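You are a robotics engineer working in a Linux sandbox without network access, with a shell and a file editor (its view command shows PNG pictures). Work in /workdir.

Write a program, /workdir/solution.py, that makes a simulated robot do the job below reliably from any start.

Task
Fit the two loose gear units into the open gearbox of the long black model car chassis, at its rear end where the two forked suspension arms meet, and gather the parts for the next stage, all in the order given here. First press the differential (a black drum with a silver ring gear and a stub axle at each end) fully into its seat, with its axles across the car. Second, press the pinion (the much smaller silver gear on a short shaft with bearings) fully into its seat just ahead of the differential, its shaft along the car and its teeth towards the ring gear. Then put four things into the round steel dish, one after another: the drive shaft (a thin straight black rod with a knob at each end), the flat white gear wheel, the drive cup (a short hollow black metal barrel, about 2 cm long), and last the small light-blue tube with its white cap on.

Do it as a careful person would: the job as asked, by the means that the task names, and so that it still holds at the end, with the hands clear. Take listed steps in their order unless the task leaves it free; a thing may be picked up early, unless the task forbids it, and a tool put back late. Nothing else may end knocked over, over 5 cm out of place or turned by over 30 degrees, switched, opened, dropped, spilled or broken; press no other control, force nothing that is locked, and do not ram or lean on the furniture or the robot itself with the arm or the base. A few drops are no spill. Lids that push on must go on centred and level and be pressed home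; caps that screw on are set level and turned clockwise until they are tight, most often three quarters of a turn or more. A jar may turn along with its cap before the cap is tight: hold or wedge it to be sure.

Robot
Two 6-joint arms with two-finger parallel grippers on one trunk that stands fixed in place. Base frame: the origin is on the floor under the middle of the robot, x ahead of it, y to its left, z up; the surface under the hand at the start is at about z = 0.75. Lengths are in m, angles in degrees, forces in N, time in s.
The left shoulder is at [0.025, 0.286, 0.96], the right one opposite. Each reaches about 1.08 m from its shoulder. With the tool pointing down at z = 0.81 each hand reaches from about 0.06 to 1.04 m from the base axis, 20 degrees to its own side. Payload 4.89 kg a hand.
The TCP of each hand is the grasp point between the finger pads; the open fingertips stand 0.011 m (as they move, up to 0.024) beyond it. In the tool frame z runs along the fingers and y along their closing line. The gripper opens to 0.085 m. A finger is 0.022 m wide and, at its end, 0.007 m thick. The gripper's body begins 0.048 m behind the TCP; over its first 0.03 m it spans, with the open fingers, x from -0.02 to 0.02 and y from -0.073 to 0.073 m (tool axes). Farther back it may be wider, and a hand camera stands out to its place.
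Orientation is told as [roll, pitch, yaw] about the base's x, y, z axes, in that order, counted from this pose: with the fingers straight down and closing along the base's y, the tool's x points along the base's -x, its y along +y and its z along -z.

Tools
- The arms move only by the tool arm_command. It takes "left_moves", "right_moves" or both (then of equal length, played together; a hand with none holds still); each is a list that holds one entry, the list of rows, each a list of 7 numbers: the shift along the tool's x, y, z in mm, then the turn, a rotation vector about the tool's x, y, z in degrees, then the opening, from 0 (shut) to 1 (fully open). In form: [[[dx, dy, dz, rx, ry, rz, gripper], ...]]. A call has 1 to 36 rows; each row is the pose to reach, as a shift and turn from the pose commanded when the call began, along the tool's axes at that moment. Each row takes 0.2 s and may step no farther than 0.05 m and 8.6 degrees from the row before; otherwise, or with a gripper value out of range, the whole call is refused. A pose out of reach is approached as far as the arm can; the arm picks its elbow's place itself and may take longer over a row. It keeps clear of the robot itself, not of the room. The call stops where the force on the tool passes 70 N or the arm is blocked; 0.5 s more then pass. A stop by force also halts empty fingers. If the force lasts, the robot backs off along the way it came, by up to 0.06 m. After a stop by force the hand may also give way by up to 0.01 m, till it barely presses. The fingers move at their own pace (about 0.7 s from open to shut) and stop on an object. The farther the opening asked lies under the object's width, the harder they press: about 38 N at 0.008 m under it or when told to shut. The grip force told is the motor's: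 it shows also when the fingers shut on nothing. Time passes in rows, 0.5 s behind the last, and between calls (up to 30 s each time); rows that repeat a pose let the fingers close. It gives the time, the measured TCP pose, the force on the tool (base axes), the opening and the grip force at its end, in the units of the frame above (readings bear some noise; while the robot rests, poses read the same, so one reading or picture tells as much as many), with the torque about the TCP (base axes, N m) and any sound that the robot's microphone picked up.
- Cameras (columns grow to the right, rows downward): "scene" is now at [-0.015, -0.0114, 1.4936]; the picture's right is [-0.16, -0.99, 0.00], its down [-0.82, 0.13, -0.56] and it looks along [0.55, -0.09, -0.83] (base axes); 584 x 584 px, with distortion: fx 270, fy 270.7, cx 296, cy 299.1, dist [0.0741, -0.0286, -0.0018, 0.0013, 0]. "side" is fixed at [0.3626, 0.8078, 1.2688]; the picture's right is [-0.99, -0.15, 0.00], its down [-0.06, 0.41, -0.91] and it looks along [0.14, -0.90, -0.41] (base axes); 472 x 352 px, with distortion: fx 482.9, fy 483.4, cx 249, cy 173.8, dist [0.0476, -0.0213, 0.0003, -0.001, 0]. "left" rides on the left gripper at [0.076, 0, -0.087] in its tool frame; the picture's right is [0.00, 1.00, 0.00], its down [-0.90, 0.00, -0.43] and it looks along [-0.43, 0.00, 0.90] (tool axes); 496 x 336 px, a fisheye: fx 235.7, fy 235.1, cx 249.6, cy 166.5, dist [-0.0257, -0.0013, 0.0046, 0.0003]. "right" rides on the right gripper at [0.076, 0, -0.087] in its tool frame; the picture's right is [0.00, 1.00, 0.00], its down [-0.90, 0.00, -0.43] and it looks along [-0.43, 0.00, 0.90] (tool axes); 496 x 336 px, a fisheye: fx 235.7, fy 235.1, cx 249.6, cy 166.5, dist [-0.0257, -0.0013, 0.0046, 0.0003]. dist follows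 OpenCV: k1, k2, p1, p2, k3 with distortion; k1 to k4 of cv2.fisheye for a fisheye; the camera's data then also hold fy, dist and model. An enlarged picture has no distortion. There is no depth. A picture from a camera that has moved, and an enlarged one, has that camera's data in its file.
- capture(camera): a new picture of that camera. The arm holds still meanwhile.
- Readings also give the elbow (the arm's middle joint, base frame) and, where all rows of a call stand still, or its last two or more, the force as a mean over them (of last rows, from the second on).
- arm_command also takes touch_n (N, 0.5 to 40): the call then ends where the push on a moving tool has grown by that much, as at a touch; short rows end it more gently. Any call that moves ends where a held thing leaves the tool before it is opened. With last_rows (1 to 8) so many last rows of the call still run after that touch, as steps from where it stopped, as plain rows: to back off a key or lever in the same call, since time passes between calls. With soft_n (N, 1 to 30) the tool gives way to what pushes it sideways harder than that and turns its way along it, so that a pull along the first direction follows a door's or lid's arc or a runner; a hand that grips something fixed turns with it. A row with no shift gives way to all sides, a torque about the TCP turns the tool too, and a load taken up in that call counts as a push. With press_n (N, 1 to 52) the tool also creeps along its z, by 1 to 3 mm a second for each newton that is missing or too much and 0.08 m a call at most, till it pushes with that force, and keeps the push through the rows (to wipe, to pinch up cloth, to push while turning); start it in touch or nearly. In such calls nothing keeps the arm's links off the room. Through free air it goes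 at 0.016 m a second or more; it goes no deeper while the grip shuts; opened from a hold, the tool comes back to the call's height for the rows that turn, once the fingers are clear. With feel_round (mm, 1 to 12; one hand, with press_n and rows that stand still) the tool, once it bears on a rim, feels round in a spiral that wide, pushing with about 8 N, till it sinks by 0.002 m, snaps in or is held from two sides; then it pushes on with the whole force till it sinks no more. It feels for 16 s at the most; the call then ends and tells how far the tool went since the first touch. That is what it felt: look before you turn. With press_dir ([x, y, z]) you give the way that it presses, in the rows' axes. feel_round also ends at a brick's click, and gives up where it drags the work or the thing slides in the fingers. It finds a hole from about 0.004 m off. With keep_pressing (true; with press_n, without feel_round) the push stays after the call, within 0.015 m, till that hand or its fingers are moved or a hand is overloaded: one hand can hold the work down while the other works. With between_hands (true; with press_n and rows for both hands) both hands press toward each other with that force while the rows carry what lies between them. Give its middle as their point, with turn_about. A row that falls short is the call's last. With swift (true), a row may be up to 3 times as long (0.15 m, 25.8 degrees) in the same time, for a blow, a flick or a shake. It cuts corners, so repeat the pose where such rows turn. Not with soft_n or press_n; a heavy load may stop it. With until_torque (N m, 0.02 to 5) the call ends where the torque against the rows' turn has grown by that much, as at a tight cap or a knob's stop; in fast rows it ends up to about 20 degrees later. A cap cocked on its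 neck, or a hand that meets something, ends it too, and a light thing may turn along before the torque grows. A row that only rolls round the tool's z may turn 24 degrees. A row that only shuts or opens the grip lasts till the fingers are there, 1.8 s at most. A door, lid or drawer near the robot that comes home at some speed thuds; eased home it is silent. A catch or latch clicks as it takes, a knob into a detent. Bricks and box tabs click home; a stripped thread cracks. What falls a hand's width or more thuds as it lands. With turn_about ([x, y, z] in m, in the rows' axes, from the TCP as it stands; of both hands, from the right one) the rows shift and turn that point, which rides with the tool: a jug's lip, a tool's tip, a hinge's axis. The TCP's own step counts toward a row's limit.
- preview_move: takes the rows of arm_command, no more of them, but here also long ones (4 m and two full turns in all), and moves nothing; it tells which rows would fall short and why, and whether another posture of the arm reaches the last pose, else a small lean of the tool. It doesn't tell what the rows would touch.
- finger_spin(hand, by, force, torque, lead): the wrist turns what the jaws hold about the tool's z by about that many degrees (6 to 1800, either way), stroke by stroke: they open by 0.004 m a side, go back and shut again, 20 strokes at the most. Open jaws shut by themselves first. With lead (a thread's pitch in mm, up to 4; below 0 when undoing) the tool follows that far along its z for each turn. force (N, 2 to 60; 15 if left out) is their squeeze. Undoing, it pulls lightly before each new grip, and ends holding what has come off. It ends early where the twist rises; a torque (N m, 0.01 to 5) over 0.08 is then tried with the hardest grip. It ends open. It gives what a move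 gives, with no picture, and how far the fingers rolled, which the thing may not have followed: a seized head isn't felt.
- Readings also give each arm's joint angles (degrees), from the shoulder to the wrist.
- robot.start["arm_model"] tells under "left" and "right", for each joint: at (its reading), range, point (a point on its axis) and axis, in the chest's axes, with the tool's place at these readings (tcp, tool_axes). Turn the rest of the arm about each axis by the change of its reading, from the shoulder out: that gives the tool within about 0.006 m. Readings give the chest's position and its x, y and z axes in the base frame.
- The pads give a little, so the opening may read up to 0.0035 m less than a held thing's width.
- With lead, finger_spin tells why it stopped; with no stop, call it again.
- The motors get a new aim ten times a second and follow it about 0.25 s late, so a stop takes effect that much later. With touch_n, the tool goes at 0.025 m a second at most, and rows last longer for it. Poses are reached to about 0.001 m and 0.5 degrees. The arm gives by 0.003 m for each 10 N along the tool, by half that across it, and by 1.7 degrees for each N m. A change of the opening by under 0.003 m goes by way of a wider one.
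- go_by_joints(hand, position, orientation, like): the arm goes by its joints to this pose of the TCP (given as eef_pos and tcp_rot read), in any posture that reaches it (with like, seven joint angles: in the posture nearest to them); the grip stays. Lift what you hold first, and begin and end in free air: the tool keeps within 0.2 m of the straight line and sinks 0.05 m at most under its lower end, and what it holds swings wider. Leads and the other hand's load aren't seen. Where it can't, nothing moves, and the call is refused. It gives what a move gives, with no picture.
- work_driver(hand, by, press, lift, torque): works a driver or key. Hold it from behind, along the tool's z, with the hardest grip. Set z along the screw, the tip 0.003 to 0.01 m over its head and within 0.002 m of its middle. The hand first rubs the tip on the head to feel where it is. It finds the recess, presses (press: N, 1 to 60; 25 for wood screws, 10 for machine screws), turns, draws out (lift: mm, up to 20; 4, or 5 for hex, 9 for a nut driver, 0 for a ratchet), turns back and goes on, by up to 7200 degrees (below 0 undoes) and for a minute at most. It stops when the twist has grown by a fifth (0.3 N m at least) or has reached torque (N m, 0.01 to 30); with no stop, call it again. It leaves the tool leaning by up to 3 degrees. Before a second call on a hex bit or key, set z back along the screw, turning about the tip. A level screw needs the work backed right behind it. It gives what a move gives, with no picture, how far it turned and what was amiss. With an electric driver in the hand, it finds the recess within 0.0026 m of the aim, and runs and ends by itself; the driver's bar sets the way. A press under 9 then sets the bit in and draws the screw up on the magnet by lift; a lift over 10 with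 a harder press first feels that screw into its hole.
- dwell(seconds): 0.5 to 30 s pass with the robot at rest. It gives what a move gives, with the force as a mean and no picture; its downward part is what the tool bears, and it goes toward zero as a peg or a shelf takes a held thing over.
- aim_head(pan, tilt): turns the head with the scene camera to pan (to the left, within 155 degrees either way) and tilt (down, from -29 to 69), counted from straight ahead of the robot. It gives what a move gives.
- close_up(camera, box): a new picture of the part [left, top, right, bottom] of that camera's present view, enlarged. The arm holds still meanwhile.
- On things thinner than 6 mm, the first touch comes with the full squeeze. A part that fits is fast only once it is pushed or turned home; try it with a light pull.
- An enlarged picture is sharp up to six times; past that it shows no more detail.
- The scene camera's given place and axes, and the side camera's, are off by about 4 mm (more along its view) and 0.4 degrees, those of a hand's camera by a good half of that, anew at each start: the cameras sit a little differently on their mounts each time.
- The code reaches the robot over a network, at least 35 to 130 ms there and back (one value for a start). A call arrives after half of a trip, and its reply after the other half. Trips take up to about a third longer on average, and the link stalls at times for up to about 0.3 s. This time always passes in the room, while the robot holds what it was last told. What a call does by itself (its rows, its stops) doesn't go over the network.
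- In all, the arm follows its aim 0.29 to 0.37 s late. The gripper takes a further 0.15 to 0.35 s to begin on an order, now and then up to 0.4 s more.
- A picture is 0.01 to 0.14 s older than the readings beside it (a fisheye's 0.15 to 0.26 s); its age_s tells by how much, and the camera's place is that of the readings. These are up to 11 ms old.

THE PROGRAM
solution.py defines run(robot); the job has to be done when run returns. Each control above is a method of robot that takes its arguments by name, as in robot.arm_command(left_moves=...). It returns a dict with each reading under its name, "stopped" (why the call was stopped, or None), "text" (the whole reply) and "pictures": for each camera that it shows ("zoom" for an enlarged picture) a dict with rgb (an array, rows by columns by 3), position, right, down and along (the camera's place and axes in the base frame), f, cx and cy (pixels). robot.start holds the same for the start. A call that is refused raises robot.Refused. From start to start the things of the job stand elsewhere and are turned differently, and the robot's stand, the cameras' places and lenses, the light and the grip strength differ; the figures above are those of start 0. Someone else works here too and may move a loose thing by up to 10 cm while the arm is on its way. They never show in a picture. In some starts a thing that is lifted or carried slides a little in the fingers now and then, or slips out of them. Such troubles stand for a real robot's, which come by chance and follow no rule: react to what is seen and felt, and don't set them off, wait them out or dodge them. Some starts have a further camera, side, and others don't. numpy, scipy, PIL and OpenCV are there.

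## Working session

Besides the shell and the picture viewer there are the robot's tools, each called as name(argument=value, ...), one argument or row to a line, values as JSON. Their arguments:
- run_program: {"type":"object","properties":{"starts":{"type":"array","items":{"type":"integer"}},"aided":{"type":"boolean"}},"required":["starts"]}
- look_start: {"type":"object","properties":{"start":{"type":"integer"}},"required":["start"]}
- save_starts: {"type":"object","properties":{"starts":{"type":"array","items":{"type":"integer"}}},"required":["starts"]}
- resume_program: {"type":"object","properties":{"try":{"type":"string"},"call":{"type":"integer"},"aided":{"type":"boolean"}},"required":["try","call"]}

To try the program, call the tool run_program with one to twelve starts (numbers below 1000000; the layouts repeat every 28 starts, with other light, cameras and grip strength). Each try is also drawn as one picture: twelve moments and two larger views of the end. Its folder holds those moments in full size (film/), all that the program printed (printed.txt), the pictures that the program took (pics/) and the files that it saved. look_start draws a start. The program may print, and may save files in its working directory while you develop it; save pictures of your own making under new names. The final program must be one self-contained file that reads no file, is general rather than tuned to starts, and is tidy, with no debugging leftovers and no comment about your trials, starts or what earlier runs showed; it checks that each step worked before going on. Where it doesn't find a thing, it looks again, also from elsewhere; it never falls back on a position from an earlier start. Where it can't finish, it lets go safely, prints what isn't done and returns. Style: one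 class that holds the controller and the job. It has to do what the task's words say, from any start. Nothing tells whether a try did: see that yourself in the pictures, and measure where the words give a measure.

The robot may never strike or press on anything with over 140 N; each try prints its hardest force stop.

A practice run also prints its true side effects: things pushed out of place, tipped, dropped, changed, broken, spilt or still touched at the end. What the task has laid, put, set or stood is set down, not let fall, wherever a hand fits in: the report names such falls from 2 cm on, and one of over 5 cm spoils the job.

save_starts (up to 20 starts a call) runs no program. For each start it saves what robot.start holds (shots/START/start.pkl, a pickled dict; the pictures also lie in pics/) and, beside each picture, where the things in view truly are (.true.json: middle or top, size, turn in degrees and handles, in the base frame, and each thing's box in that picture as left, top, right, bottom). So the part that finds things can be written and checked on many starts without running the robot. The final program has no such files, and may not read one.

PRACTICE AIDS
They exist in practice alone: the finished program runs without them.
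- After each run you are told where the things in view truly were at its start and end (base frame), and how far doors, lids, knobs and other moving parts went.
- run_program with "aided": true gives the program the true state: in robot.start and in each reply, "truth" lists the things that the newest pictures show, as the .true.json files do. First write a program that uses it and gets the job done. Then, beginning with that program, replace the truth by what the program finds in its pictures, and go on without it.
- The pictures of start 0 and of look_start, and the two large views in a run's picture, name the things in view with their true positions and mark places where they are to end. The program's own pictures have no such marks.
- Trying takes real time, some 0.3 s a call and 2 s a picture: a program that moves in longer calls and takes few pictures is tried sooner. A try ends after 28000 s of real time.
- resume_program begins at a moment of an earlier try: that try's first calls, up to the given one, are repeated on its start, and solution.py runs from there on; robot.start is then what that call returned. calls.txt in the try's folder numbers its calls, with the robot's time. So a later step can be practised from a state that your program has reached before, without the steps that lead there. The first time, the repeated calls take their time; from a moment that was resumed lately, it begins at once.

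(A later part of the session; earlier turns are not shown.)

run_program(
  starts=[15,16,17,18],
  aided=true,
)

```text
start 15: the program ran to its end; ended at 351 s after 199 calls; force stops 0; side effects: pinion bearings tipped; picture: runs/022_start15/film.png
truly, at the start (base frame, m): model car chassis middle [0.843, -0.221, 0.766], turned -179.0 degrees; drive shaft middle [0.404, -0.205, 0.753], turned -171.0 degrees; steel parts dish middle [0.417, -0.04, 0.76], turned -68.0 degrees; spur gear middle [0.293, -0.27, 0.752], turned -162.0 degrees; drive cup middle [0.754, 0.082, 0.756], turned 47.0 degrees; thread lock tube middle [0.679, 0.188, 0.756], turned 39.0 degrees; model rear wing middle [0.69, -0.45, 0.781], turned -6.0 degrees; white cap middle [0.66, 0.211, 0.758], turned 39.0 degrees; gearbox cover middle [0.688, -0.232, 0.761], turned 176.0 degrees; 2 mm black hex key middle [0.65, 0.025, 0.751], turned -102.0 degrees; cocktail stick middle [0.723, 0.192, 0.751], turned -18.0 degrees; small screwdriver middle [0.585, 0.264, 0.758], turned 7.0 degrees; pinion shaft middle [0.55, 0.001, 0.756], turned to -0.0 degrees (shut 0.0, open 360.0); pinion in its bearings middle [0.55, 0.0, 0.756], turned 180.0 degrees; 3 mm silver hex key middle [0.562, 0.309, 0.751], turned -10.0 degrees; wheel nut middle [0.515, -0.515, 0.78], turned -70.0 degrees
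truly, at the end (base frame, m): model car chassis middle [0.842, -0.221, 0.766], turned -179.0 degrees; drive shaft middle [0.404, -0.205, 0.753], turned -171.0 degrees; steel parts dish middle [0.417, -0.04, 0.76], turned -68.0 degrees; spur gear middle [0.293, -0.27, 0.752], turned -162.0 degrees; drive cup middle [0.754, 0.082, 0.756], turned 47.0 degrees; thread lock tube middle [0.679, 0.188, 0.756], turned 39.0 degrees; hub carrier middle [0.517, -0.562, 0.766], turned -120.0 degrees; parts scale tare button middle [0.529, 0.495, 0.769], slid to -0.0 (shut 0.0, open 0.002); hub carrier middle [0.518, -0.514, 0.766], turned -70.0 degrees; model shock absorber middle [0.516, -0.615, 0.757], turned -90.0 degrees; instruction sheet middle [0.335, 0.65, 0.75], its own corners [[0.223, 0.713, 0.75], [0.238, 0.565, 0.75], [0.447, 0.587, 0.75], [0.432, 0.734, 0.75]], 100% lying open; model shock absorber middle [0.516, -0.65, 0.757], turned -90.0 degrees; shock absorber rod middle [0.542, -0.65, 0.757], slid to -0.0 (shut 0.0, open 0.011); tester knob middle [0.62, -0.595, 0.782], turned to 45.0 degrees (shut 0.0, open 135.0); parts scale middle [0.615, 0.55, 0.759], turned -90.0 degrees; servo tester middle [0.631, -0.595, 0.763], turned -90.0 degrees
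truly, parts that move: pinion shaft turns from 0 (shut) to 360 (open) degrees: -0 at the start, -0 to 0.1 on the way, 0.1 at the end; parts scale tare button slides from 0 (shut) to 2 (open) mm: -0 at the start, -0 to -0 on the way, -0 at the end; crown gear turns from 0 (shut) to 360 (open) degrees: -0 at the start, -0.1 to 11.7 on the way, 8.3 at the end; shock absorber rod slides from 0 (shut) to 11 (open) mm: -0 at the start, -0 to -0 on the way, -0 at the end; tester switch slides from 0 (shut) to 10 (open) mm: 0 at the start, 0 to 0 on the way, 0 at the end; left suspension arm turns from 0 (shut) to 22 (open) degrees: -0 at the start, -0 to -0 on the way, -0 at the end; right suspension arm turns from 0 (shut) to 22 (open) degrees: -0 at the start, -0 to -0 on the way, -0 at the end; tester knob turns from 0 (shut) to 135 (open) degrees: 45 at the start, 45 to 45 on the way, 45 at the end
Not done: pinion, drive shaft, white gear, drive cup, tube (gave up)

start 16: the program ran to its end; ended at 1007 s after 549 calls; force stops 0; side effects: none; picture: runs/022_start16/film.png
truly, at the start (base frame, m): model car chassis middle [0.893, -0.221, 0.766], turned -179.0 degrees; drive shaft middle [0.472, -0.312, 0.753], turned 38.0 degrees; steel parts dish middle [0.375, -0.063, 0.76], turned 147.0 degrees; spur gear middle [0.34, -0.243, 0.752], turned -162.0 degrees; drive cup middle [0.804, 0.082, 0.756], turned 47.0 degrees; thread lock tube middle [0.729, 0.188, 0.756], turned 39.0 degrees; small screwdriver middle [0.635, 0.264, 0.758], turned 7.0 degrees; model rear wing middle [0.74, -0.45, 0.781], turned -6.0 degrees; pinion shaft middle [0.6, 0.001, 0.756], turned to -0.0 degrees (shut 0.0, open 360.0); pinion in its bearings middle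 [0.6, 0.0, 0.756], turned 180.0 degrees; tester switch middle [0.64, -0.59, 0.78], slid to 0.0 (shut 0.0, open 0.01); tester knob middle [0.67, -0.595, 0.782], turned to 45.0 degrees (shut 0.0, open 135.0); hub carrier middle [0.568, -0.514, 0.766], turned -70.0 degrees; nine volt battery middle [0.719, -0.579, 0.778], turned -90.0 degrees; white cap middle [0.71, 0.211, 0.758], turned 39.0 degrees; 3 mm silver hex key middle [0.612, 0.309, 0.751], turned -10.0 degrees
truly, at the end (base frame, m): model car chassis middle [0.893, -0.222, 0.766], turned 179.0 degrees; drive shaft middle [0.472, -0.312, 0.753], turned 38.0 degrees; steel parts dish middle [0.375, -0.063, 0.76], turned 147.0 degrees; spur gear middle [0.34, -0.243, 0.752], turned -162.0 degrees; drive cup middle [0.804, 0.082, 0.756], turned 47.0 degrees; thread lock tube middle [0.729, 0.188, 0.756], turned 39.0 degrees; instruction sheet middle [0.385, 0.65, 0.75], its own corners [[0.273, 0.713, 0.75], [0.288, 0.565, 0.75], [0.497, 0.587, 0.75], [0.482, 0.734, 0.75]], 100% lying open; hub carrier middle [0.567, -0.562, 0.766], turned -120.0 degrees; parts scale tare button middle [0.579, 0.495, 0.769], slid to -0.0 (shut 0.0, open 0.002); hub carrier middle [0.568, -0.514, 0.766], turned -70.0 degrees; model shock absorber middle [0.566, -0.615, 0.757], turned -90.0 degrees; model shock absorber middle [0.566, -0.65, 0.757], turned -90.0 degrees; shock absorber rod middle [0.592, -0.615, 0.757], slid to -0.0 (shut 0.0, open 0.011); shock absorber rod middle [0.592, -0.65, 0.757], slid to -0.0 (shut 0.0, open 0.011); tester switch middle [0.64, -0.59, 0.78], slid to 0.0 (shut 0.0, open 0.01); tester knob middle [0.67, -0.595, 0.782], turned to 45.0 degrees (shut 0.0, open 135.0)
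truly, parts that move: pinion shaft turns from 0 (shut) to 360 (open) degrees: -0 at the start, -0 to -0 on the way, -0 at the end; tester switch slides from 0 (shut) to 10 (open) mm: 0 at the start, 0 to 0 on the way, 0 at the end; tester knob turns from 0 (shut) to 135 (open) degrees: 45 at the start, 45 to 45 on the way, 45 at the end; parts scale tare button slides from 0 (shut) to 2 (open) mm: -0 at the start, -0 to -0 on the way, -0 at the end; shock absorber rod slides from 0 (shut) to 11 (open) mm: -0 at the start, -0 to -0 on the way, -0 at the end; right suspension arm turns from 0 (shut) to 22 (open) degrees: -0 at the start, -0 to -0 on the way, -0 at the end; left suspension arm turns from 0 (shut) to 22 (open) degrees: -0 at the start, -0 to -0 on the way, -0 at the end; crown gear turns from 0 (shut) to 360 (open) degrees: -0 at the start, -39.5 to 7.2 on the way, -39.5 at the end
Not done: differential, pinion, drive shaft, white gear, drive cup, tube (gave up)

start 17: the program ran to its end; ended at 1040 s after 516 calls; force stops 0; side effects: pinion bearings tipped; picture: runs/022_start17/film.png
truly, at the start (base frame, m): model car chassis middle [0.893, -0.171, 0.766], turned -179.0 degrees; drive shaft middle [0.353, -0.113, 0.753], turned -12.0 degrees; steel parts dish middle [0.438, -0.009, 0.76], turned 53.0 degrees; spur gear middle [0.319, -0.188, 0.752], turned -152.0 degrees; drive cup middle [0.804, 0.132, 0.756], turned 47.0 degrees; thread lock tube middle [0.729, 0.238, 0.756], turned 39.0 degrees; white cap middle [0.71, 0.261, 0.758], turned 39.0 degrees; art brush middle [0.665, 0.43, 0.755], turned 2.0 degrees; grease pot lid middle [0.8, 0.47, 0.779], turned -80.0 degrees; model rear wing middle [0.74,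 -0.4, 0.781], turned -6.0 degrees; small screwdriver middle [0.635, 0.314, 0.758], turned 7.0 degrees; 3 mm silver hex key middle [0.612, 0.359, 0.751], turned -10.0 degrees; art brush middle [0.65, 0.458, 0.755], turned -1.0 degrees; cocktail stick middle [0.773, 0.242, 0.751], turned -18.0 degrees; grease pot middle [0.8, 0.47, 0.765], turned -80.0 degrees; cocktail stick middle [0.85, 0.28, 0.751], turned -50.0 degrees
truly, at the end (base frame, m): model car chassis middle [0.894, -0.168, 0.766], turned 180.0 degrees; drive shaft middle [0.353, -0.113, 0.753], turned -12.0 degrees; steel parts dish middle [0.438, -0.009, 0.76], turned 53.0 degrees; spur gear middle [0.319, -0.188, 0.752], turned -152.0 degrees; drive cup middle [0.804, 0.132, 0.756], turned 47.0 degrees; thread lock tube middle [0.729, 0.238, 0.756], turned 39.0 degrees; parts scale tare button middle [0.579, 0.545, 0.769], slid to -0.0 (shut 0.0, open 0.002); instruction sheet middle [0.385, 0.7, 0.75], its own corners [[0.273, 0.763, 0.75], [0.288, 0.615, 0.75], [0.497, 0.637, 0.75], [0.482, 0.784, 0.75]], 100% lying open; model shock absorber middle [0.566, -0.565, 0.757], turned -90.0 degrees; hub carrier middle [0.567, -0.512, 0.766], turned -120.0 degrees; model shock absorber middle [0.566, -0.6, 0.757], turned -90.0 degrees; hub carrier middle [0.568, -0.464, 0.766], turned -70.0 degrees; tester knob middle [0.67, -0.545, 0.782], turned to 45.0 degrees (shut 0.0, open 135.0); parts scale middle [0.665, 0.6, 0.759], turned -90.0 degrees; servo tester middle [0.681, -0.545, 0.763], turned -90.0 degrees; art brush middle [0.65, 0.458, 0.755], turned -1.0 degrees
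truly, parts that move: parts scale tare button slides from 0 (shut) to 2 (open) mm: -0 at the start, -0 to -0 on the way, -0 at the end; tester switch slides from 0 (shut) to 10 (open) mm: 0 at the start, 0 to 0 on the way, 0 at the end; tester knob turns from 0 (shut) to 135 (open) degrees: 45 at the start, 45 to 45 on the way, 45 at the end; shock absorber rod slides from 0 (shut) to 11 (open) mm: -0 at the start, -0 to -0 on the way, -0 at the end; left suspension arm turns from 0 (shut) to 22 (open) degrees: -0 at the start, -0 to -0 on the way, -0 at the end; right suspension arm turns from 0 (shut) to 22 (open) degrees: -0 at the start, -0 to -0 on the way, -0 at the end; crown gear turns from 0 (shut) to 360 (open) degrees: -0 at the start, -38.4 to 12.1 on the way, -26.3 at the end; pinion shaft turns from 0 (shut) to 360 (open) degrees: -0 at the start, -10.6 to 0.8 on the way, 0.3 at the end
Not done: pinion, drive shaft, white gear, drive cup, tube (gave up)

start 18: the program ran to its end; ended at 1021 s after 597 calls; force stops 0; side effects: pinion bearings tipped; picture: runs/022_start18/film.png
truly, at the start (base frame, m): model car chassis middle [0.843, -0.221, 0.766], turned -179.0 degrees; drive shaft middle [0.4, -0.274, 0.753], turned -147.0 degrees; steel parts dish middle [0.414, 0.028, 0.76], turned -79.0 degrees; spur gear middle [0.325, -0.186, 0.752], turned -167.0 degrees; drive cup middle [0.754, 0.082, 0.756], turned 47.0 degrees; thread lock tube middle [0.679, 0.188, 0.756], turned 39.0 degrees; model rear wing middle [0.69, -0.45, 0.781], turned -6.0 degrees; gearbox cover middle [0.688, -0.232, 0.761], turned 176.0 degrees; nine volt battery middle [0.669, -0.579, 0.778], turned -90.0 degrees; wheel nut middle [0.515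, -0.515, 0.78], turned -70.0 degrees; small screwdriver middle [0.585, 0.264, 0.758], turned 7.0 degrees; tester knob middle [0.62, -0.595, 0.782], turned to 45.0 degrees (shut 0.0, open 135.0); tester switch middle [0.59, -0.59, 0.78], slid to 0.0 (shut 0.0, open 0.01); white cap middle [0.66, 0.211, 0.758], turned 39.0 degrees; hub carrier middle [0.518, -0.514, 0.766], turned -70.0 degrees; 3 mm silver hex key middle [0.562, 0.309, 0.751], turned -10.0 degrees
truly, at the end (base frame, m): model car chassis middle [0.839, -0.225, 0.766], turned 178.0 degrees; drive shaft middle [0.4, -0.274, 0.753], turned -147.0 degrees; steel parts dish middle [0.414, 0.028, 0.76], turned -79.0 degrees; spur gear middle [0.325, -0.186, 0.752], turned -167.0 degrees; drive cup middle [0.754, 0.082, 0.756], turned 47.0 degrees; thread lock tube middle [0.679, 0.188, 0.756], turned 39.0 degrees; parts scale tare button middle [0.529, 0.495, 0.769], slid to -0.0 (shut 0.0, open 0.002); hub carrier middle [0.517, -0.562, 0.766], turned -120.0 degrees; hub carrier middle [0.518, -0.514, 0.766], turned -70.0 degrees; model shock absorber middle [0.516, -0.615, 0.757], turned -90.0 degrees; instruction sheet middle [0.335, 0.65, 0.75], its own corners [[0.223, 0.713, 0.75], [0.238, 0.565, 0.75], [0.447, 0.587, 0.75], [0.432, 0.734, 0.75]], 100% lying open; shock absorber rod middle [0.542, -0.615, 0.757], slid to -0.0 (shut 0.0, open 0.011); model shock absorber middle [0.516, -0.65, 0.757], turned -90.0 degrees; tester switch middle [0.59, -0.59, 0.78], slid to 0.0 (shut 0.0, open 0.01); shock absorber rod middle [0.542, -0.65, 0.757], slid to -0.0 (shut 0.0, open 0.011); tester knob middle [0.62, -0.595, 0.782], turned to 45.0 degrees (shut 0.0, open 135.0)
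truly, parts that move: tester knob turns from 0 (shut) to 135 (open) degrees: 45 at the start, 45 to 45 on the way, 45 at the end; tester switch slides from 0 (shut) to 10 (open) mm: 0 at the start, 0 to 0 on the way, 0 at the end; parts scale tare button slides from 0 (shut) to 2 (open) mm: -0 at the start, -0 to -0 on the way, -0 at the end; shock absorber rod slides from 0 (shut) to 11 (open) mm: -0 at the start, -0 to -0 on the way, -0 at the end; right suspension arm turns from 0 (shut) to 22 (open) degrees: -0 at the start, -0 to 11.4 on the way, -0 at the end; left suspension arm turns from 0 (shut) to 22 (open) degrees: -0 at the start, -0 to -0 on the way, -0 at the end; crown gear turns from 0 (shut) to 360 (open) degrees: -0 at the start, -71.7 to 2.8 on the way, -61.3 at the end; pinion shaft turns from 0 (shut) to 360 (open) degrees: -0 at the start, -94.4 to -0 on the way, -79 at the end
Not done: pinion, drive shaft, white gear, drive cup, tube (gave up)
```

```bash
cd /workdir; ls; ls dev; wc -l dev/p*.py; cat dev/mk.sh; cat dev/p1.py dev/p2.py
```

```text
dev
dev_bak1
dev_bak2
pics
runs
shots
solution.py
start0
v
ba.py
ba2.py
base.py
cams.py
dbg.py
e1.py
e2.py
e3.py
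e4.py
e5.py
e6.py
e7.py
e8.py
e_noise.py
e_prev.py
e_roll.py
ed.py
ev.py
h_drop.py
lst.py
lst2.py
meas.py
meas2.py
mk.sh
mkres.py
mont.py
p1.py
p2.py
p3.py
p4.py
p5.py
sum.sh
t1.py
t10.py
t11.py
t12.py
t13.py
t14.py
t15.py
t16.py
t17.py
t18.py
t2.py
t3.py
t4.py
t5.py
t6.py
t7.py
t8.py
t9.py
vis.py
x.py
   56 dev/p1.py
   85 dev/p2.py
  220 dev/p3.py
  175 dev/p4.py
  375 dev/p5.py
  911 total
cd /workdir; cat dev/p[1-5].py "$@" > solution.py; python3 -c "import solution"
"""Seat the differential and the pinion in the gearbox, then gather four parts in the dish."""
from collections import namedtuple

import cv2
import numpy as np
from scipy import ndimage
from scipy.spatial.transform import Rotation

MM = 0.001
UP = np.array([0.0, 0.0, 1.0])


# ---------------------------------------------------------------- poses (4 x 4 matrices)

def shift(x=0.0, y=0.0, z=0.0):
    pose = np.eye(4)
    pose[:3, 3] = x, y, z
    return pose


def turn(x=0.0, y=0.0, z=0.0):
    """The turn by a rotation vector in degrees."""
    pose = np.eye(4)
    pose[:3, :3] = Rotation.from_rotvec([x, y, z], degrees=True).as_matrix()
    return pose


def rotation_vector(pose):
    return Rotation.from_matrix(pose[:3, :3]).as_rotvec(degrees=True)


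def place(pose):
    return pose[:3, 3].copy()


def heading(pose):
    return np.degrees(np.arctan2(pose[1, 0], pose[0, 0]))


def slope(pose):
    return np.degrees(np.arcsin(np.clip(pose[2, 0], -1, 1)))


def carried(pose, points):
    return np.asarray(points) @ pose[:3, :3].T + pose[:3, 3]


def wrap(angle):
    return (angle + 180.0) % 360.0 - 180.0


def length(vector):
    return np.linalg.norm(vector, axis=-1)


inverse = np.linalg.inv


# ---------------------------------------------------------------- the things, as convex pieces (mm)

BACKDROP, DARK, LIGHT, HIDDEN = range(4)

# pieces: (corners, tone); rest: the origin's height as the thing lies; slope: the rise of its x axis;
# period: the turn after which it looks the same; grain: the finest detail that counts; contrast: the
# relative step of a clear edge; backdrop: the tone around it; flat: the pieces are drawn in their order.
Shape = namedtuple("Shape", "pieces rest slope period grain contrast backdrop flat blue spacing face proof",
                   defaults=(0.0, 0.0, 360, 0.1 * MM, 0.5, LIGHT, False, False, 4.0, None, 0.8))
CIRCLE = np.exp(2j * np.pi * np.arange(40) / 40)


def ring(x, radius, height=None):
    return np.stack([np.full(40, x), radius * CIRCLE.real, (height or radius) * CIRCLE.imag], axis=1) * MM


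def cone(x0, radius0, x1, radius1, tone):
    return np.vstack([ring(x0, radius0), ring(x1, radius1)]), tone


def ball(x, radius):
    return np.vstack([ring(x + radius * c.real, radius * c.imag) for c in CIRCLE[2:20:2]]), DARK


def disc(x, y, z, radius, tone):
    return np.stack([x + radius * CIRCLE.real, y + radius * CIRCLE.imag, np.full(40, z)], axis=1) * MM, tone


def block(xs, ys, zs):
    return np.array([[x, y, z] for x in xs for y in ys for z in zs]) * MM


def mirrored(tone, *corners):
    return np.array([[side * x, y, z] for x, y, z in corners for side in (-1, 1)]) * MM, tone


# Long things have their axis along x: towards the ring gear, the teeth, the cap. The chassis has its
# origin in the middle of the differential's seat, x towards the ring gear's side and y to the rear.
SHAPES = {
    "differential": Shape([cone(-30.9, 4.8, -17.9, 4.8, DARK), cone(-17.9, 6, -14.1, 6, LIGHT),
                           cone(-14.1, 4.1, -10.7, 5, DARK), cone(-10.7, 5, -8.3, 10.9, DARK),
                           cone(-8.3, 10.9, -6.6, 11.9, DARK), cone(-6.6, 11.9, 7, 11.9, DARK),
                           cone(7, 16.8, 11.2, 16.8, LIGHT), cone(11.2, 6, 17.9, 6, LIGHT),
                           cone(17.9, 4.8, 30.9, 4.8, DARK)], rest=13.9 * MM, slope=17.3, proof=0.65),
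    "pinion": Shape([cone(-15.1, 2.85, -4.3, 2.85, DARK), cone(-4.3, 5.75, -0.35, 5.75, LIGHT),
                     cone(-0.35, 5.7, 0.35, 5.7, DARK), cone(0.35, 5.75, 4.3, 5.75, LIGHT),
                     cone(6.9, 5.8, 11.6, 3.3, LIGHT)], rest=5.5 * MM, proof=0.7),
    "drive shaft": Shape([cone(-27, 1.65, 27, 1.65, DARK), ball(-29, 2.9), ball(29, 2.9)],
                         rest=2.9 * MM, period=180, grain=0.3 * MM),
    "white gear": Shape([disc(0, 0, 0, 11.8, LIGHT), disc(0, 0, 0, 2.7, DARK)], rest=5 * MM, period=1,
                        grain=MM, contrast=0.08, backdrop=DARK, flat=True, face=disc(0, 0, 0, 7, LIGHT)[0]),
    "drive cup": Shape([cone(-9, 6.1, 9, 6.1, DARK)], rest=6 * MM, period=180, grain=0.4 * MM),
    "tube": Shape([(np.vstack([ring(-35, 11.5, 3), ring(16.5, 7)]), DARK), cone(16.5, 7, 19.5, 4, DARK)],
                  rest=6 * MM, slope=4.0, grain=1.4 * MM, contrast=0.25, blue=True),
    "dish": Shape([disc(0, 0, 0, 51.3, LIGHT)], rest=21 * MM, period=1, grain=0.6 * MM, contrast=0.3,
                  proof=0.75),
    "chassis": Shape([mirrored(DARK, (92, -36, 2), (92, -265, 2), (70, -294, 2), (33, -305, 2), (82, -240, 25),
                               (82, -150, 25)),
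                      mirrored(DARK, (33, -305, 2), (23, -431, 2), (15, -431, 30), (28, -295, 25)),
                      mirrored(DARK, (60, -36, 2), (60, 58, 12)),
                      (block((-24, 13), (-210, -151), (2,)), LIGHT)], grain=2 * MM, flat=True),
}
GEARBOX = Shape([disc(x, y, 0, 1.5, DARK) for x, y in ((-21.5, -23), (21.5, -23), (-25.5, 21), (25.5, 21))],
                rest=31.7 * MM, spacing=2.0)      # known by the screw holes in its four posts


def fingertip(width):
    """How far the fingertips stand beyond the TCP at an opening."""
    return np.sqrt(0.057 ** 2 - (width / 2 - 0.0055) ** 2) - 0.0329


def pads(width):
    """The fingers' two rubber pads, in the tool frame."""
    face = [(11 * x, 1.2 - 3 * x * x) for x in np.linspace(-1, 1, 11)] + [(11, -36.5), (-11, -36.5)]
    corners = np.array([[x, y, z] for x, z in face for y in (0.15, 1.7)]) * MM + [0, width / 2, fingertip(width)]
    return Shape([(corners * [1, side, 1], DARK) for side in (-1, 1)], contrast=0.2, spacing=2.0)


def fingers(width):
    """Boxes round the fingers and their links, in the tool frame."""
    boxes = (block((-11, 11), (0, 7), (-38, -1)), block((-8, 8), (0, 15), (-38, -7)),
             block((-15, 15), (2, 45), (-70, -35)))
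    return [(box + [0, width / 2, fingertip(width)]) * [1, side, 1] for box in boxes for side in (-1, 1)]
```

```bash
cd /workdir; cat dev/p3.py dev/p4.py
```

```text
# ---------------------------------------------------------------- finding shapes in pictures

# An undistorted picture, its camera's pose and matrix, and the convex bodies that hide parts of it.
View = namedtuple("View", "rgb pose lens screens", defaults=((),))


def project(view, points):
    rays = carried(inverse(view.pose), points) @ view.lens.T
    return rays[..., :2] / np.maximum(rays[..., 2:], 10 * MM)


def pixels_per_metre(view, point):
    return view.lens[0, 0] / carried(inverse(view.pose), point)[2]


def extent(shape):
    return max(length(corners).max() for corners, _ in shape.pieces)


def lying(shape, x, y, floor, yaw):
    return shift(x, y, floor + shape.rest) @ turn(z=yaw) @ turn(y=-shape.slope)


def shade(shape, view, blur):
    """The smoothed picture in the measure in which the shape's dark parts stand out."""
    rgb = view.rgb.astype(np.float32) + 8.0
    image = rgb.mean(axis=2)
    if shape.blue:
        tint = np.log(rgb[..., 2] / rgb[..., 0])
        image = np.interp(tint - np.median(tint), [0.1, 0.4, 0.9, 1.2], [2, 1, 1, 2]).astype(np.float32)
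    return cv2.GaussianBlur(image, (0, 0), max(blur, 0.6))


def outline(shape, pose, view):
    """Points on the shape's visible edges, their normals in the picture, and the sign of the
    step in brightness along these (0 where it may go either way)."""
    pieces = [(carried(pose, corners), tone) for corners, tone in shape.pieces]
    if not shape.flat:
        pieces.sort(key=lambda piece: -length(piece[0].mean(axis=0) - place(view.pose)))
    spread = project(view, np.vstack([corners for corners, _ in pieces]))
    scale = 300.0 / np.ptp(spread, axis=0).max()
    origin = spread.min(axis=0) - 10.0 / scale
    canvas = np.full((320, 320), BACKDROP, np.uint8)
    samples = []
    for corners, tone in pieces + [(corners, HIDDEN) for corners in view.screens]:
        flat = (project(view, corners) - origin) * scale
        hull = cv2.convexHull(flat.astype(np.float32), returnPoints=False).ravel()
        cv2.fillConvexPoly(canvas, np.rint(flat[hull] * 16).astype(np.int32), tone, shift=4)
        if tone == HIDDEN:
            continue
        following = np.roll(hull, -1)
        sides = flat[following] - flat[hull]
        ends = np.cumsum(length(sides))
        along = np.arange(1.5, ends[-1], shape.spacing)
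        side = np.searchsorted(ends, along)
        back = ((ends[side] - along) / length(sides)[side])[:, None]
        points = corners[following][side] * (1 - back) + corners[hull][side] * back
        normals = sides[side][:, ::-1] * [1, -1] / length(sides)[side][:, None]
        samples.append((points, normals, np.full(len(side), tone)))
    points, normals, tones = (np.concatenate(column) for column in zip(*samples))
    flat = (project(view, points) - origin) * scale
    inside, outside, beyond = (canvas[tuple(np.rint(flat + step * normals).astype(int).T[::-1])]
                               for step in (-1.5, 2.0, 6.0))
    keep = (inside == tones) & (outside != tones) & (outside != HIDDEN) & (beyond != HIDDEN)
    outside = np.where(outside == BACKDROP, shape.backdrop, outside).astype(int)
    signs = np.sign(outside - tones) * (outside != BACKDROP)
    return points[keep], normals[keep], signs[keep]


def seek_edges(image, pixels, normals, signs, reach):
    """Offset (pixels) and relative steepness of the best edge on each normal."""
    offsets = np.arange(-np.ceil(reach) - 1, np.ceil(reach) + 1.1, 0.5)
    path = pixels[:, None] + offsets[None, :, None] * normals[:, None]
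    profile = ndimage.map_coordinates(image, [path[..., 1], path[..., 0]], order=1, mode="nearest")
    slope = np.zeros_like(profile)
    slope[:, 1:-1] = profile[:, 2:] - profile[:, :-2]
    slope = np.where(signs[:, None] == 0, np.abs(slope), slope * signs[:, None])
    peaks = (slope >= np.roll(slope, 1, axis=1)) & (slope >= np.roll(slope, -1, axis=1))
    merit = peaks * slope / profile * np.exp(-0.7 * (offsets / reach) ** 2)
    rows, best = np.arange(len(pixels)), np.argmax(merit[:, 2:-2], axis=1) + 2
    before, top, after = (slope[rows, best + step] for step in (-1, 0, 1))
    between = np.clip((after - before) / np.maximum(4 * top - 2 * before - 2 * after, 1e-9), -0.5, 0.5)
    return offsets[best] + 0.5 * between, np.maximum(top, 0) * peaks[rows, best] / profile[rows, best]


def fit(shape, guess, views, slack, reach=2.5 * MM):
    """Moves the shape onto the edges in the views. slack tells how far it may shift (mm) and turn
    (degrees) along the guess's level axes. Gives the pose and the share of its edges that are seen."""
    axes = turn(z=heading(guess))
    slack = np.array(slack, float) * [MM, MM, MM, 1, 1, 1]

    def moved(change):
        step = change * slack
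        return (shift(*place(guess)) @ axes @ shift(*step[:3]) @ turn(*step[3:])
                @ axes.T @ shift(*-place(guess)) @ guess)

    scales = [pixels_per_metre(view, place(guess)) for view in views]
    blurs = [max(shape.grain * scale, 0.7) for scale in scales]
    images = [shade(shape, view, blur) for view, blur in zip(views, blurs)]
    change, seen = np.zeros(6), []
    for narrowing in (1, 1, 0.7, 0.5, 0.35, 0.25, 0.2, 0.2):
        pose = moved(change)
        nudges = [moved(change + 1e-3 * unit) @ inverse(pose) for unit in np.eye(6)]
        terms, seen = [], []
        for view, image, scale, blur in zip(views, images, scales, blurs):
            points, normals, signs = outline(shape, pose, view)
            if len(points) < 10:
                return guess, 0.0
            pixels = project(view, points)
            tolerance = max(1.3 * blur, 0.4 * MM * scale)
            window = max(reach * narrowing * scale, 2 * tolerance)
            offsets, steepness = seek_edges(image, pixels, normals, signs, window)
            worth = np.where(signs == 0, 0.3, 1.0)
            sure = np.minimum(steepness * 2.5 * np.hypot(blur, 1.0) / (worth * shape.contrast), 1.0)
            slopes = np.stack([((project(view, carried(nudge, points)) - pixels) * normals).sum(axis=1)
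                               for nudge in nudges], axis=1) / 1e-3
            unit = window / 6
            terms.append((slopes / unit, offsets / unit, 30 * sure ** 2 * worth / worth.sum()))
            seen.append(np.average(sure * (np.abs(offsets) < tolerance), weights=worth))
        slopes, offsets, weights = (np.concatenate(column) for column in zip(*terms))
        step = np.zeros(6)
        for leniency in (6, 4, 3, 2, 2):
            trust = weights / (1 + ((offsets - slopes @ step) / leniency) ** 2) ** 2
            step = np.linalg.solve((slopes.T * trust) @ slopes + np.eye(6), (slopes.T * trust) @ offsets - change)
        change += step
    return moved(change), float(np.mean(seen))


def candidates(shape, view, poses, radius, free, count):
    """Slides each of the poses, which share one place, up to radius over the level plane; gives
    the best few matches of the shape's edge directions with the picture's."""
    centre, eye = place(poses[0]), place(view.pose)
    step = max(extent(shape) * shape.spacing / 160, 1.0 / pixels_per_metre(view, centre))
    margin = int(1.5 * extent(shape) / step) + 2
    half = int(radius / step) + margin
    focal = (eye[2] - centre[2]) / step
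    lens = np.array([[focal, 0, half - (centre[0] - eye[0]) / step],
                     [0, focal, half + (centre[1] - eye[1]) / step], [0, 0, 1]])
    above = View(None, shift(*eye) @ turn(x=180), lens, view.screens)
    warp = lens @ above.pose[:3, :3].T @ view.pose[:3, :3] @ inverse(view.lens)
    image = np.log(shade(shape, view, 0.5 * step * pixels_per_metre(view, centre)))
    image = cv2.warpPerspective(image, warp, (2 * half + 1, 2 * half + 1), borderValue=np.nan)
    down, right = np.nan_to_num(np.gradient(cv2.GaussianBlur(image, (0, 0), 1.1)))
    angle, size = np.arctan2(down, right), np.hypot(down, right)
    weight = size / (size + shape.contrast / 5)
    askew = angle - np.linspace(0, 2 * np.pi, 16, endpoint=False, dtype=np.float32)[:, None, None]
    agreement = weight * np.cos(askew), 0.5 * weight * np.cos(2 * askew)
    span = 2 * (half - margin) + 1
    scores = np.zeros((len(poses), span, span), np.float32)
    for score, pose in zip(scores, poses):
        edges = outline(shape, pose, above)
        points, normals, signs = (column[::len(column) // 100 + 1] for column in edges)
        cells = np.clip(np.rint(project(above, points)).astype(int) - half + margin, 0, 2 * margin)
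        ways = np.rint(np.arctan2(normals[:, 1], normals[:, 0]) * 8 / np.pi + 8 * (signs < 0)).astype(int) % 16
        for (column, row), way, sign in zip(cells, ways, signs):
            score += agreement[int(sign == 0)][way, row:row + span, column:column + span]
        score /= max(np.where(signs == 0, 0.5, 1.0).sum(), 1)
    best, which = np.max(scores, axis=0), np.argmax(scores, axis=0)
    if free:
        dark = image < np.nanpercentile(image, 75) - 1.0
        best *= 1 - ndimage.uniform_filter(0.7 * dark, 2 * margin)[margin:-margin, margin:-margin]
    rows, columns = np.nonzero((best == ndimage.maximum_filter(best, 7)) & (best > 0.15))
    peaks = sorted(zip(best[rows, columns], rows, columns), reverse=True)[:count]
    return [shift((column + margin - half) * step, (half - margin - row) * step) @ poses[which[row, column]]
            for _, row, column in peaks]


def plainness(shape, pose, view):
    """From 0 to 1: how far the shape stands free on a light ground, and its face, if any, is even."""
    scale = pixels_per_metre(view, place(pose))
    image = cv2.GaussianBlur(view.rgb[..., 0].astype(np.float32), (0, 0), 0.7 * MM * scale) + 8.0

    def brightness(pixels):
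        return ndimage.map_coordinates(image, pixels.T[::-1], order=1, mode="nearest")

    whole = shape._replace(pieces=[(np.vstack([corners for corners, _ in shape.pieces]), DARK)])
    points, normals, _ = outline(whole, pose, view)
    light = brightness(project(view, points) + 5 * MM * scale * normals) > 0.35 * np.percentile(image, 75)
    share = light.sum() / len(outline(whole, pose, view._replace(screens=()))[0])
    if shape.face is not None:
        face = np.log(brightness(project(view, carried(pose, shape.face))))
        share *= np.exp(-(np.std(face - np.roll(face, 3)) / 0.12) ** 2)
    return share


def search(shape, view, centre, floor, radius, yaws=None, free=True):
    """Poses of the shape lying on a floor near centre, each with a score, the best first.
    A thing that should lie free scores less amid dark clutter or half hidden."""
    if yaws is None:
        yaws = np.arange(0, shape.period, 6 if extent(shape) > 0.02 else 12)
    poses = [lying(shape, centre[0], centre[1], floor, yaw) for yaw in yaws]
    slack = (20, 20, 0.3, 0, 0, 10 * (shape.period > 1))
    found = []
    for guess in poses[:1] + candidates(shape, view, poses, radius, free, 6):
        pose, seen = fit(shape, guess, [view], slack, max(2 * MM, extent(shape) / 15))
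        found.append((pose, seen * (0.5 + 0.5 * plainness(shape, pose, view) if free else 1.0)))
    return sorted(found, key=lambda entry: -entry[1])


def search_tumbled(shape, views, centre, heights, radius):
    """Like search, for a thing that may lie at any slope and at any of these heights."""
    found = [(shift(*centre), 0.0)]
    for height in heights:
        poses = [shift(centre[0], centre[1], height) @ turn(z=yaw) @ turn(y=tip)
                 for yaw in np.arange(0, shape.period, 15) for tip in (0, 20, -20, 45, -45, 80, -80)]
        for view in views:
            found += [fit(shape, guess, views, (20, 20, 5, 0, 15, 15), 4 * MM)
                      for guess in candidates(shape, view, poses, radius, False, 3)]
    return sorted(found, key=lambda entry: -entry[1])


def distinct(found, least):
    """The best few poses with at least that score, each at a place of its own."""
    poses = []
    for pose, score in sorted(found, key=lambda entry: -entry[1]):
        if score >= least and all(length(place(pose) - place(other)) > 0.02 for other in poses):
            poses.append(pose)
    return poses[:3]


# ---------------------------------------------------------------- the robot

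DOWN = turn(y=180)                                          # the tool with its fingers straight down
MOUNT = shift(0.0757, 0, -0.087) @ turn(y=-25.5) @ turn(z=90)   # a hand's camera in the tool frame
SIDE = {"left": 1, "right": -1}
OPEN = 0.085
TRIES = 10

# A way to hold a thing: the place on its axis, its width there, how far the fingertips' middle lies
# below and beside that place, the opening asked for, and the fingers' turn away from the axis.
Hold = namedtuple("Hold", "at width below beside squeeze twist")


def hold_at(at, width, below, beside=0, squeeze=0, twist=0):
    return Hold(*np.multiply((at, width, below, beside, squeeze), MM), twist)


STUBS = {"differential": hold_at(-26, 10, 2, -4.5), "pinion": hold_at(-11, 5.7, 2, -6.5)}
HOLDS = {       # the first for a thing that lies free on the table, the others for awkward places
    "differential": [hold_at(-7, 24, 3), hold_at(0, 24, 4, -6), STUBS["differential"], hold_at(26, 10, 2, 4.5),
                     hold_at(9, 33.6, 4, 8)],
    "pinion": [hold_at(-6, 11.5, 3), hold_at(0, 11.5, 3), STUBS["pinion"], hold_at(0, 11.5, 3, 9),
               hold_at(0, 11.5, 3, -9), hold_at(-2, 27, 3, twist=90)],
    "drive shaft": [hold_at(0, 3.3, 2.2), hold_at(0, 3.3, 2.2), hold_at(13, 3.3, 2.2), hold_at(-13, 3.3, 2.2)],
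    "white gear": [hold_at(0, 25.5, 4.2, twist=twist) for twist in (0, 90, 45, -45, 0)],
    "drive cup": [hold_at(0, 12, 4.5), hold_at(0, 12, 4), hold_at(0, 18, 4, twist=90)],
    "tube": [hold_at(7, 17, 2.8, squeeze=10), hold_at(7, 17, 2.8, squeeze=10), hold_at(-15, 21, 2, squeeze=14)],
}
SEATS = {"differential": shift(-0.6 * MM), "pinion": shift(-0.8 * MM, -26 * MM) @ turn(z=90)}
DISH_SPOTS = {"drive shaft": shift(y=-9 * MM), "white gear": shift(y=22 * MM) @ turn(z=90),
              "drive cup": shift(y=-23 * MM) @ turn(z=90), "tube": shift(y=3.5 * MM)}
DISH_FLOOR = 4 * MM

Posture = namedtuple("Posture", "bearing bend radius")


def posture(hand, tool):
    """The bearing of the arm's plane, the bend of its elbow (degrees) and the wrist's level
    distance from the shoulder at a pose of the tool."""
    wrist = place(tool) - 0.242 * tool[:3, 2] - [0.06, 0.42 * SIDE[hand], 0.96]
    bearing = np.arctan2(wrist[1], wrist[0]) + SIDE[hand] * np.arcsin(min(0.134 / length(wrist[:2]), 1.0))
    plane = np.array([[np.cos(bearing), np.sin(bearing), 0.0], UP])
    ahead, up = plane @ tool[:3, 2]
    span = length(plane @ wrist - 0.1 * np.array([-up, ahead]) / np.hypot(ahead, up))
    bend = np.arccos(np.clip((span ** 2 - 0.425 ** 2 - 0.392 ** 2) / (2 * 0.425 * 0.392), -1, 1))
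    return Posture(np.degrees(bearing), np.degrees(bend), length(wrist[:2]))


def attitude(hand, tool):
    """The tool's place, lean and yaw, the yaw counted so that the wrist stays short of its stops."""
    axis = np.cross(-UP, tool[:3, 2])
    lean = axis / max(length(axis), 1e-9) * np.degrees(np.arctan2(length(axis), -tool[2, 2]))
    bearing = posture(hand, tool).bearing
    yaw = bearing + np.clip(wrap(heading(turn(*-lean) @ tool @ DOWN) - bearing), -173, 173)
    return np.array([*place(tool), *lean, yaw])


class GearboxJob:
    """The controller and the job. A step that goes wrong raises RuntimeError and is tried anew."""

    def __init__(self, robot):
        self.robot = robot
        self.readings = robot.start
        self.hand = "right"
        self.opening = {hand: OPEN for hand in SIDE}
        self.mount = {}
        self.table = 0.75
        self.gearbox = None         # the pose of the differential's seat
        self.snapped = False
        self.tiles = {}             # the head camera's enlarged views of the table
        self.where = {}             # the pose in which each thing was last seen
        self.home = {}              # the pose in which it lay before it was first taken
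        self.held = None            # the name of the thing in the hand
        self.hold = None
        self.grip = None            # its pose in the tool frame

    # ------------------------------------------------------------ moving

    def tool(self):
        pose = shift(*self.readings[self.hand + "_eef_pos"])
        pose[:3, :3] = Rotation.from_euler("xyz", self.readings[self.hand + "_tcp_rot"], degrees=True).as_matrix()
        return pose @ DOWN

    def width(self):
        return self.readings[self.hand + "_width"]

    def take_readings(self, reply):
        self.readings = reply
        self.snapped |= any(line.startswith("heard") and "snap" in line for line in reply["text"].splitlines())

    def send(self, steps, **options):
        rows = [[*map(float, step), self.opening[self.hand] / OPEN] for step in steps]
        self.take_readings(self.robot.arm_command(**{self.hand + "_moves": [rows]}, **options))

    def move(self, goal, stride=0.03, touch=None):
        """Goes straight to the goal, by stride a row. Tells whether a touch of that force ended it."""
        while True:
            here = self.tool()
            start, end = attitude(self.hand, here), attitude(self.hand, goal)
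            swing = length(end[3:6] - start[3:6]) + abs(end[6] - start[6])
            count = int(max(length(end[:3] - start[:3]) / stride, swing / 6)) + 1
            steps = []
            for row in range(1, min(count + 2, 36) + 1):
                on = start + (end - start) * min(row / count, 1.0)
                step = inverse(here) @ shift(*on[:3]) @ turn(*on[3:6]) @ turn(z=on[6]) @ DOWN
                steps.append([*place(step) / MM, *rotation_vector(step)])
            self.send(steps, **({"touch_n": touch} if touch else {}))
            stopped = self.readings["stopped"]
            if stopped and touch and "as much as was asked" in stopped:
                return True
            if stopped:
                raise RuntimeError(stopped)
            if "out of reach" in self.readings["text"] and length(place(self.tool()) - place(goal)) > 3 * MM:
                raise RuntimeError("a pose is out of the %s hand's reach" % self.hand)
            if count <= 36:
                return False

    def settle(self, goal, stride=0.03, within=(0.6, 0.6, 0.8)):
        """Goes to the goal and corrects till the tool is that near (mm, along its own axes)."""
        for _ in range(8):
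            self.move(goal, stride)
            miss = inverse(goal) @ self.tool()
            if np.all(np.abs(carried(miss, 0.02 * UP) - 0.02 * UP) < np.multiply(within, MM)) and length(rotation_vector(miss)) < 0.6:
                return

    def set_jaws(self, width):
        self.opening[self.hand] = width
        self.send(np.zeros((3, 6)))

    # ------------------------------------------------------------ looking

    def close_up(self, camera, point, radius):
        """An enlarged picture of a ball round a point that is given in the camera's axes."""
        whole = self.robot.start["pictures"][camera]
        across = np.cross(point, [0, 1, 0])
        upright = np.cross(point, across)
        rim = point + radius * (np.outer(CIRCLE.real, across / length(across))
                                + np.outer(CIRCLE.imag, upright / length(upright)))
        angles = np.arctan2(length(rim[:, :2]), rim[:, 2])
        spread = angles if whole.get("model") == "fisheye" else np.tan(angles)
        pixels = whole["f"] * rim[:, :2] * (spread / length(rim[:, :2]))[:, None] + [whole["cx"], whole["cy"]]
        size = np.array(whole["rgb"].shape[1::-1])
        half = np.clip(np.ptp(pixels, axis=0).max(), size[0] / 6, size[1]) / 2
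        middle = np.clip((pixels.min(axis=0) + pixels.max(axis=0)) / 2, half, size - half)
        box = [float(value) for value in (*(middle - half), *(middle + half))]
        picture = self.robot.close_up(camera=camera, box=box)["pictures"]["zoom"]
        pose = shift(*picture["position"])
        pose[:3, :3] = np.transpose([picture["right"], picture["down"], picture["along"]])
        lens = [[picture["f"], 0, picture["cx"] - 0.5], [0, picture["f"], picture["cy"] - 0.5], [0, 0, 1]]
        return View(picture["rgb"], pose, np.array(lens))

    def look(self, point, radius):
        """The hand camera's view of a ball round a point, once the arm is at rest."""
        self.take_readings(self.robot.dwell(seconds=0.5))
        camera = self.tool() @ self.mount.get(self.hand, MOUNT)
        screens = fingers(self.width())
        if self.held:
            screens += [carried(self.grip, corners) for corners, _ in SHAPES[self.held].pieces]
        view = self.close_up(self.hand, carried(inverse(camera), point), radius)
        return view._replace(pose=camera, screens=[carried(self.tool(), corners) for corners in screens])

    def calibrate(self):
        """Finds how the camera sits on this hand from where it sees the open fingers' pads."""
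        for x, y in ((0.36, 0.42), (0.38, 0.30), (0.45, 0.20), (0.34, 0.52)):
            self.move(shift(x, y * SIDE[self.hand], self.table + 0.1) @ DOWN, 0.045)
            view = self.look(place(self.tool()), 0.06)._replace(pose=MOUNT, screens=())
            fits = [fit(pads(OPEN), shift(z=z), [view], (5, 5, 5, 0, 0, 0), reach=8 * MM) for z in (-0.005, 0, 0.005)]
            rough = max(fits, key=lambda found: found[1])[0]
            pose, seen = fit(pads(OPEN), rough, [view], (2, 2, 2, 0.3, 0.3, 0.3), reach=MM)
            if seen > 0.85:
                self.mount[self.hand] = inverse(pose) @ MOUNT
                return
        raise RuntimeError("the %s camera doesn't see its fingers" % self.hand)
```

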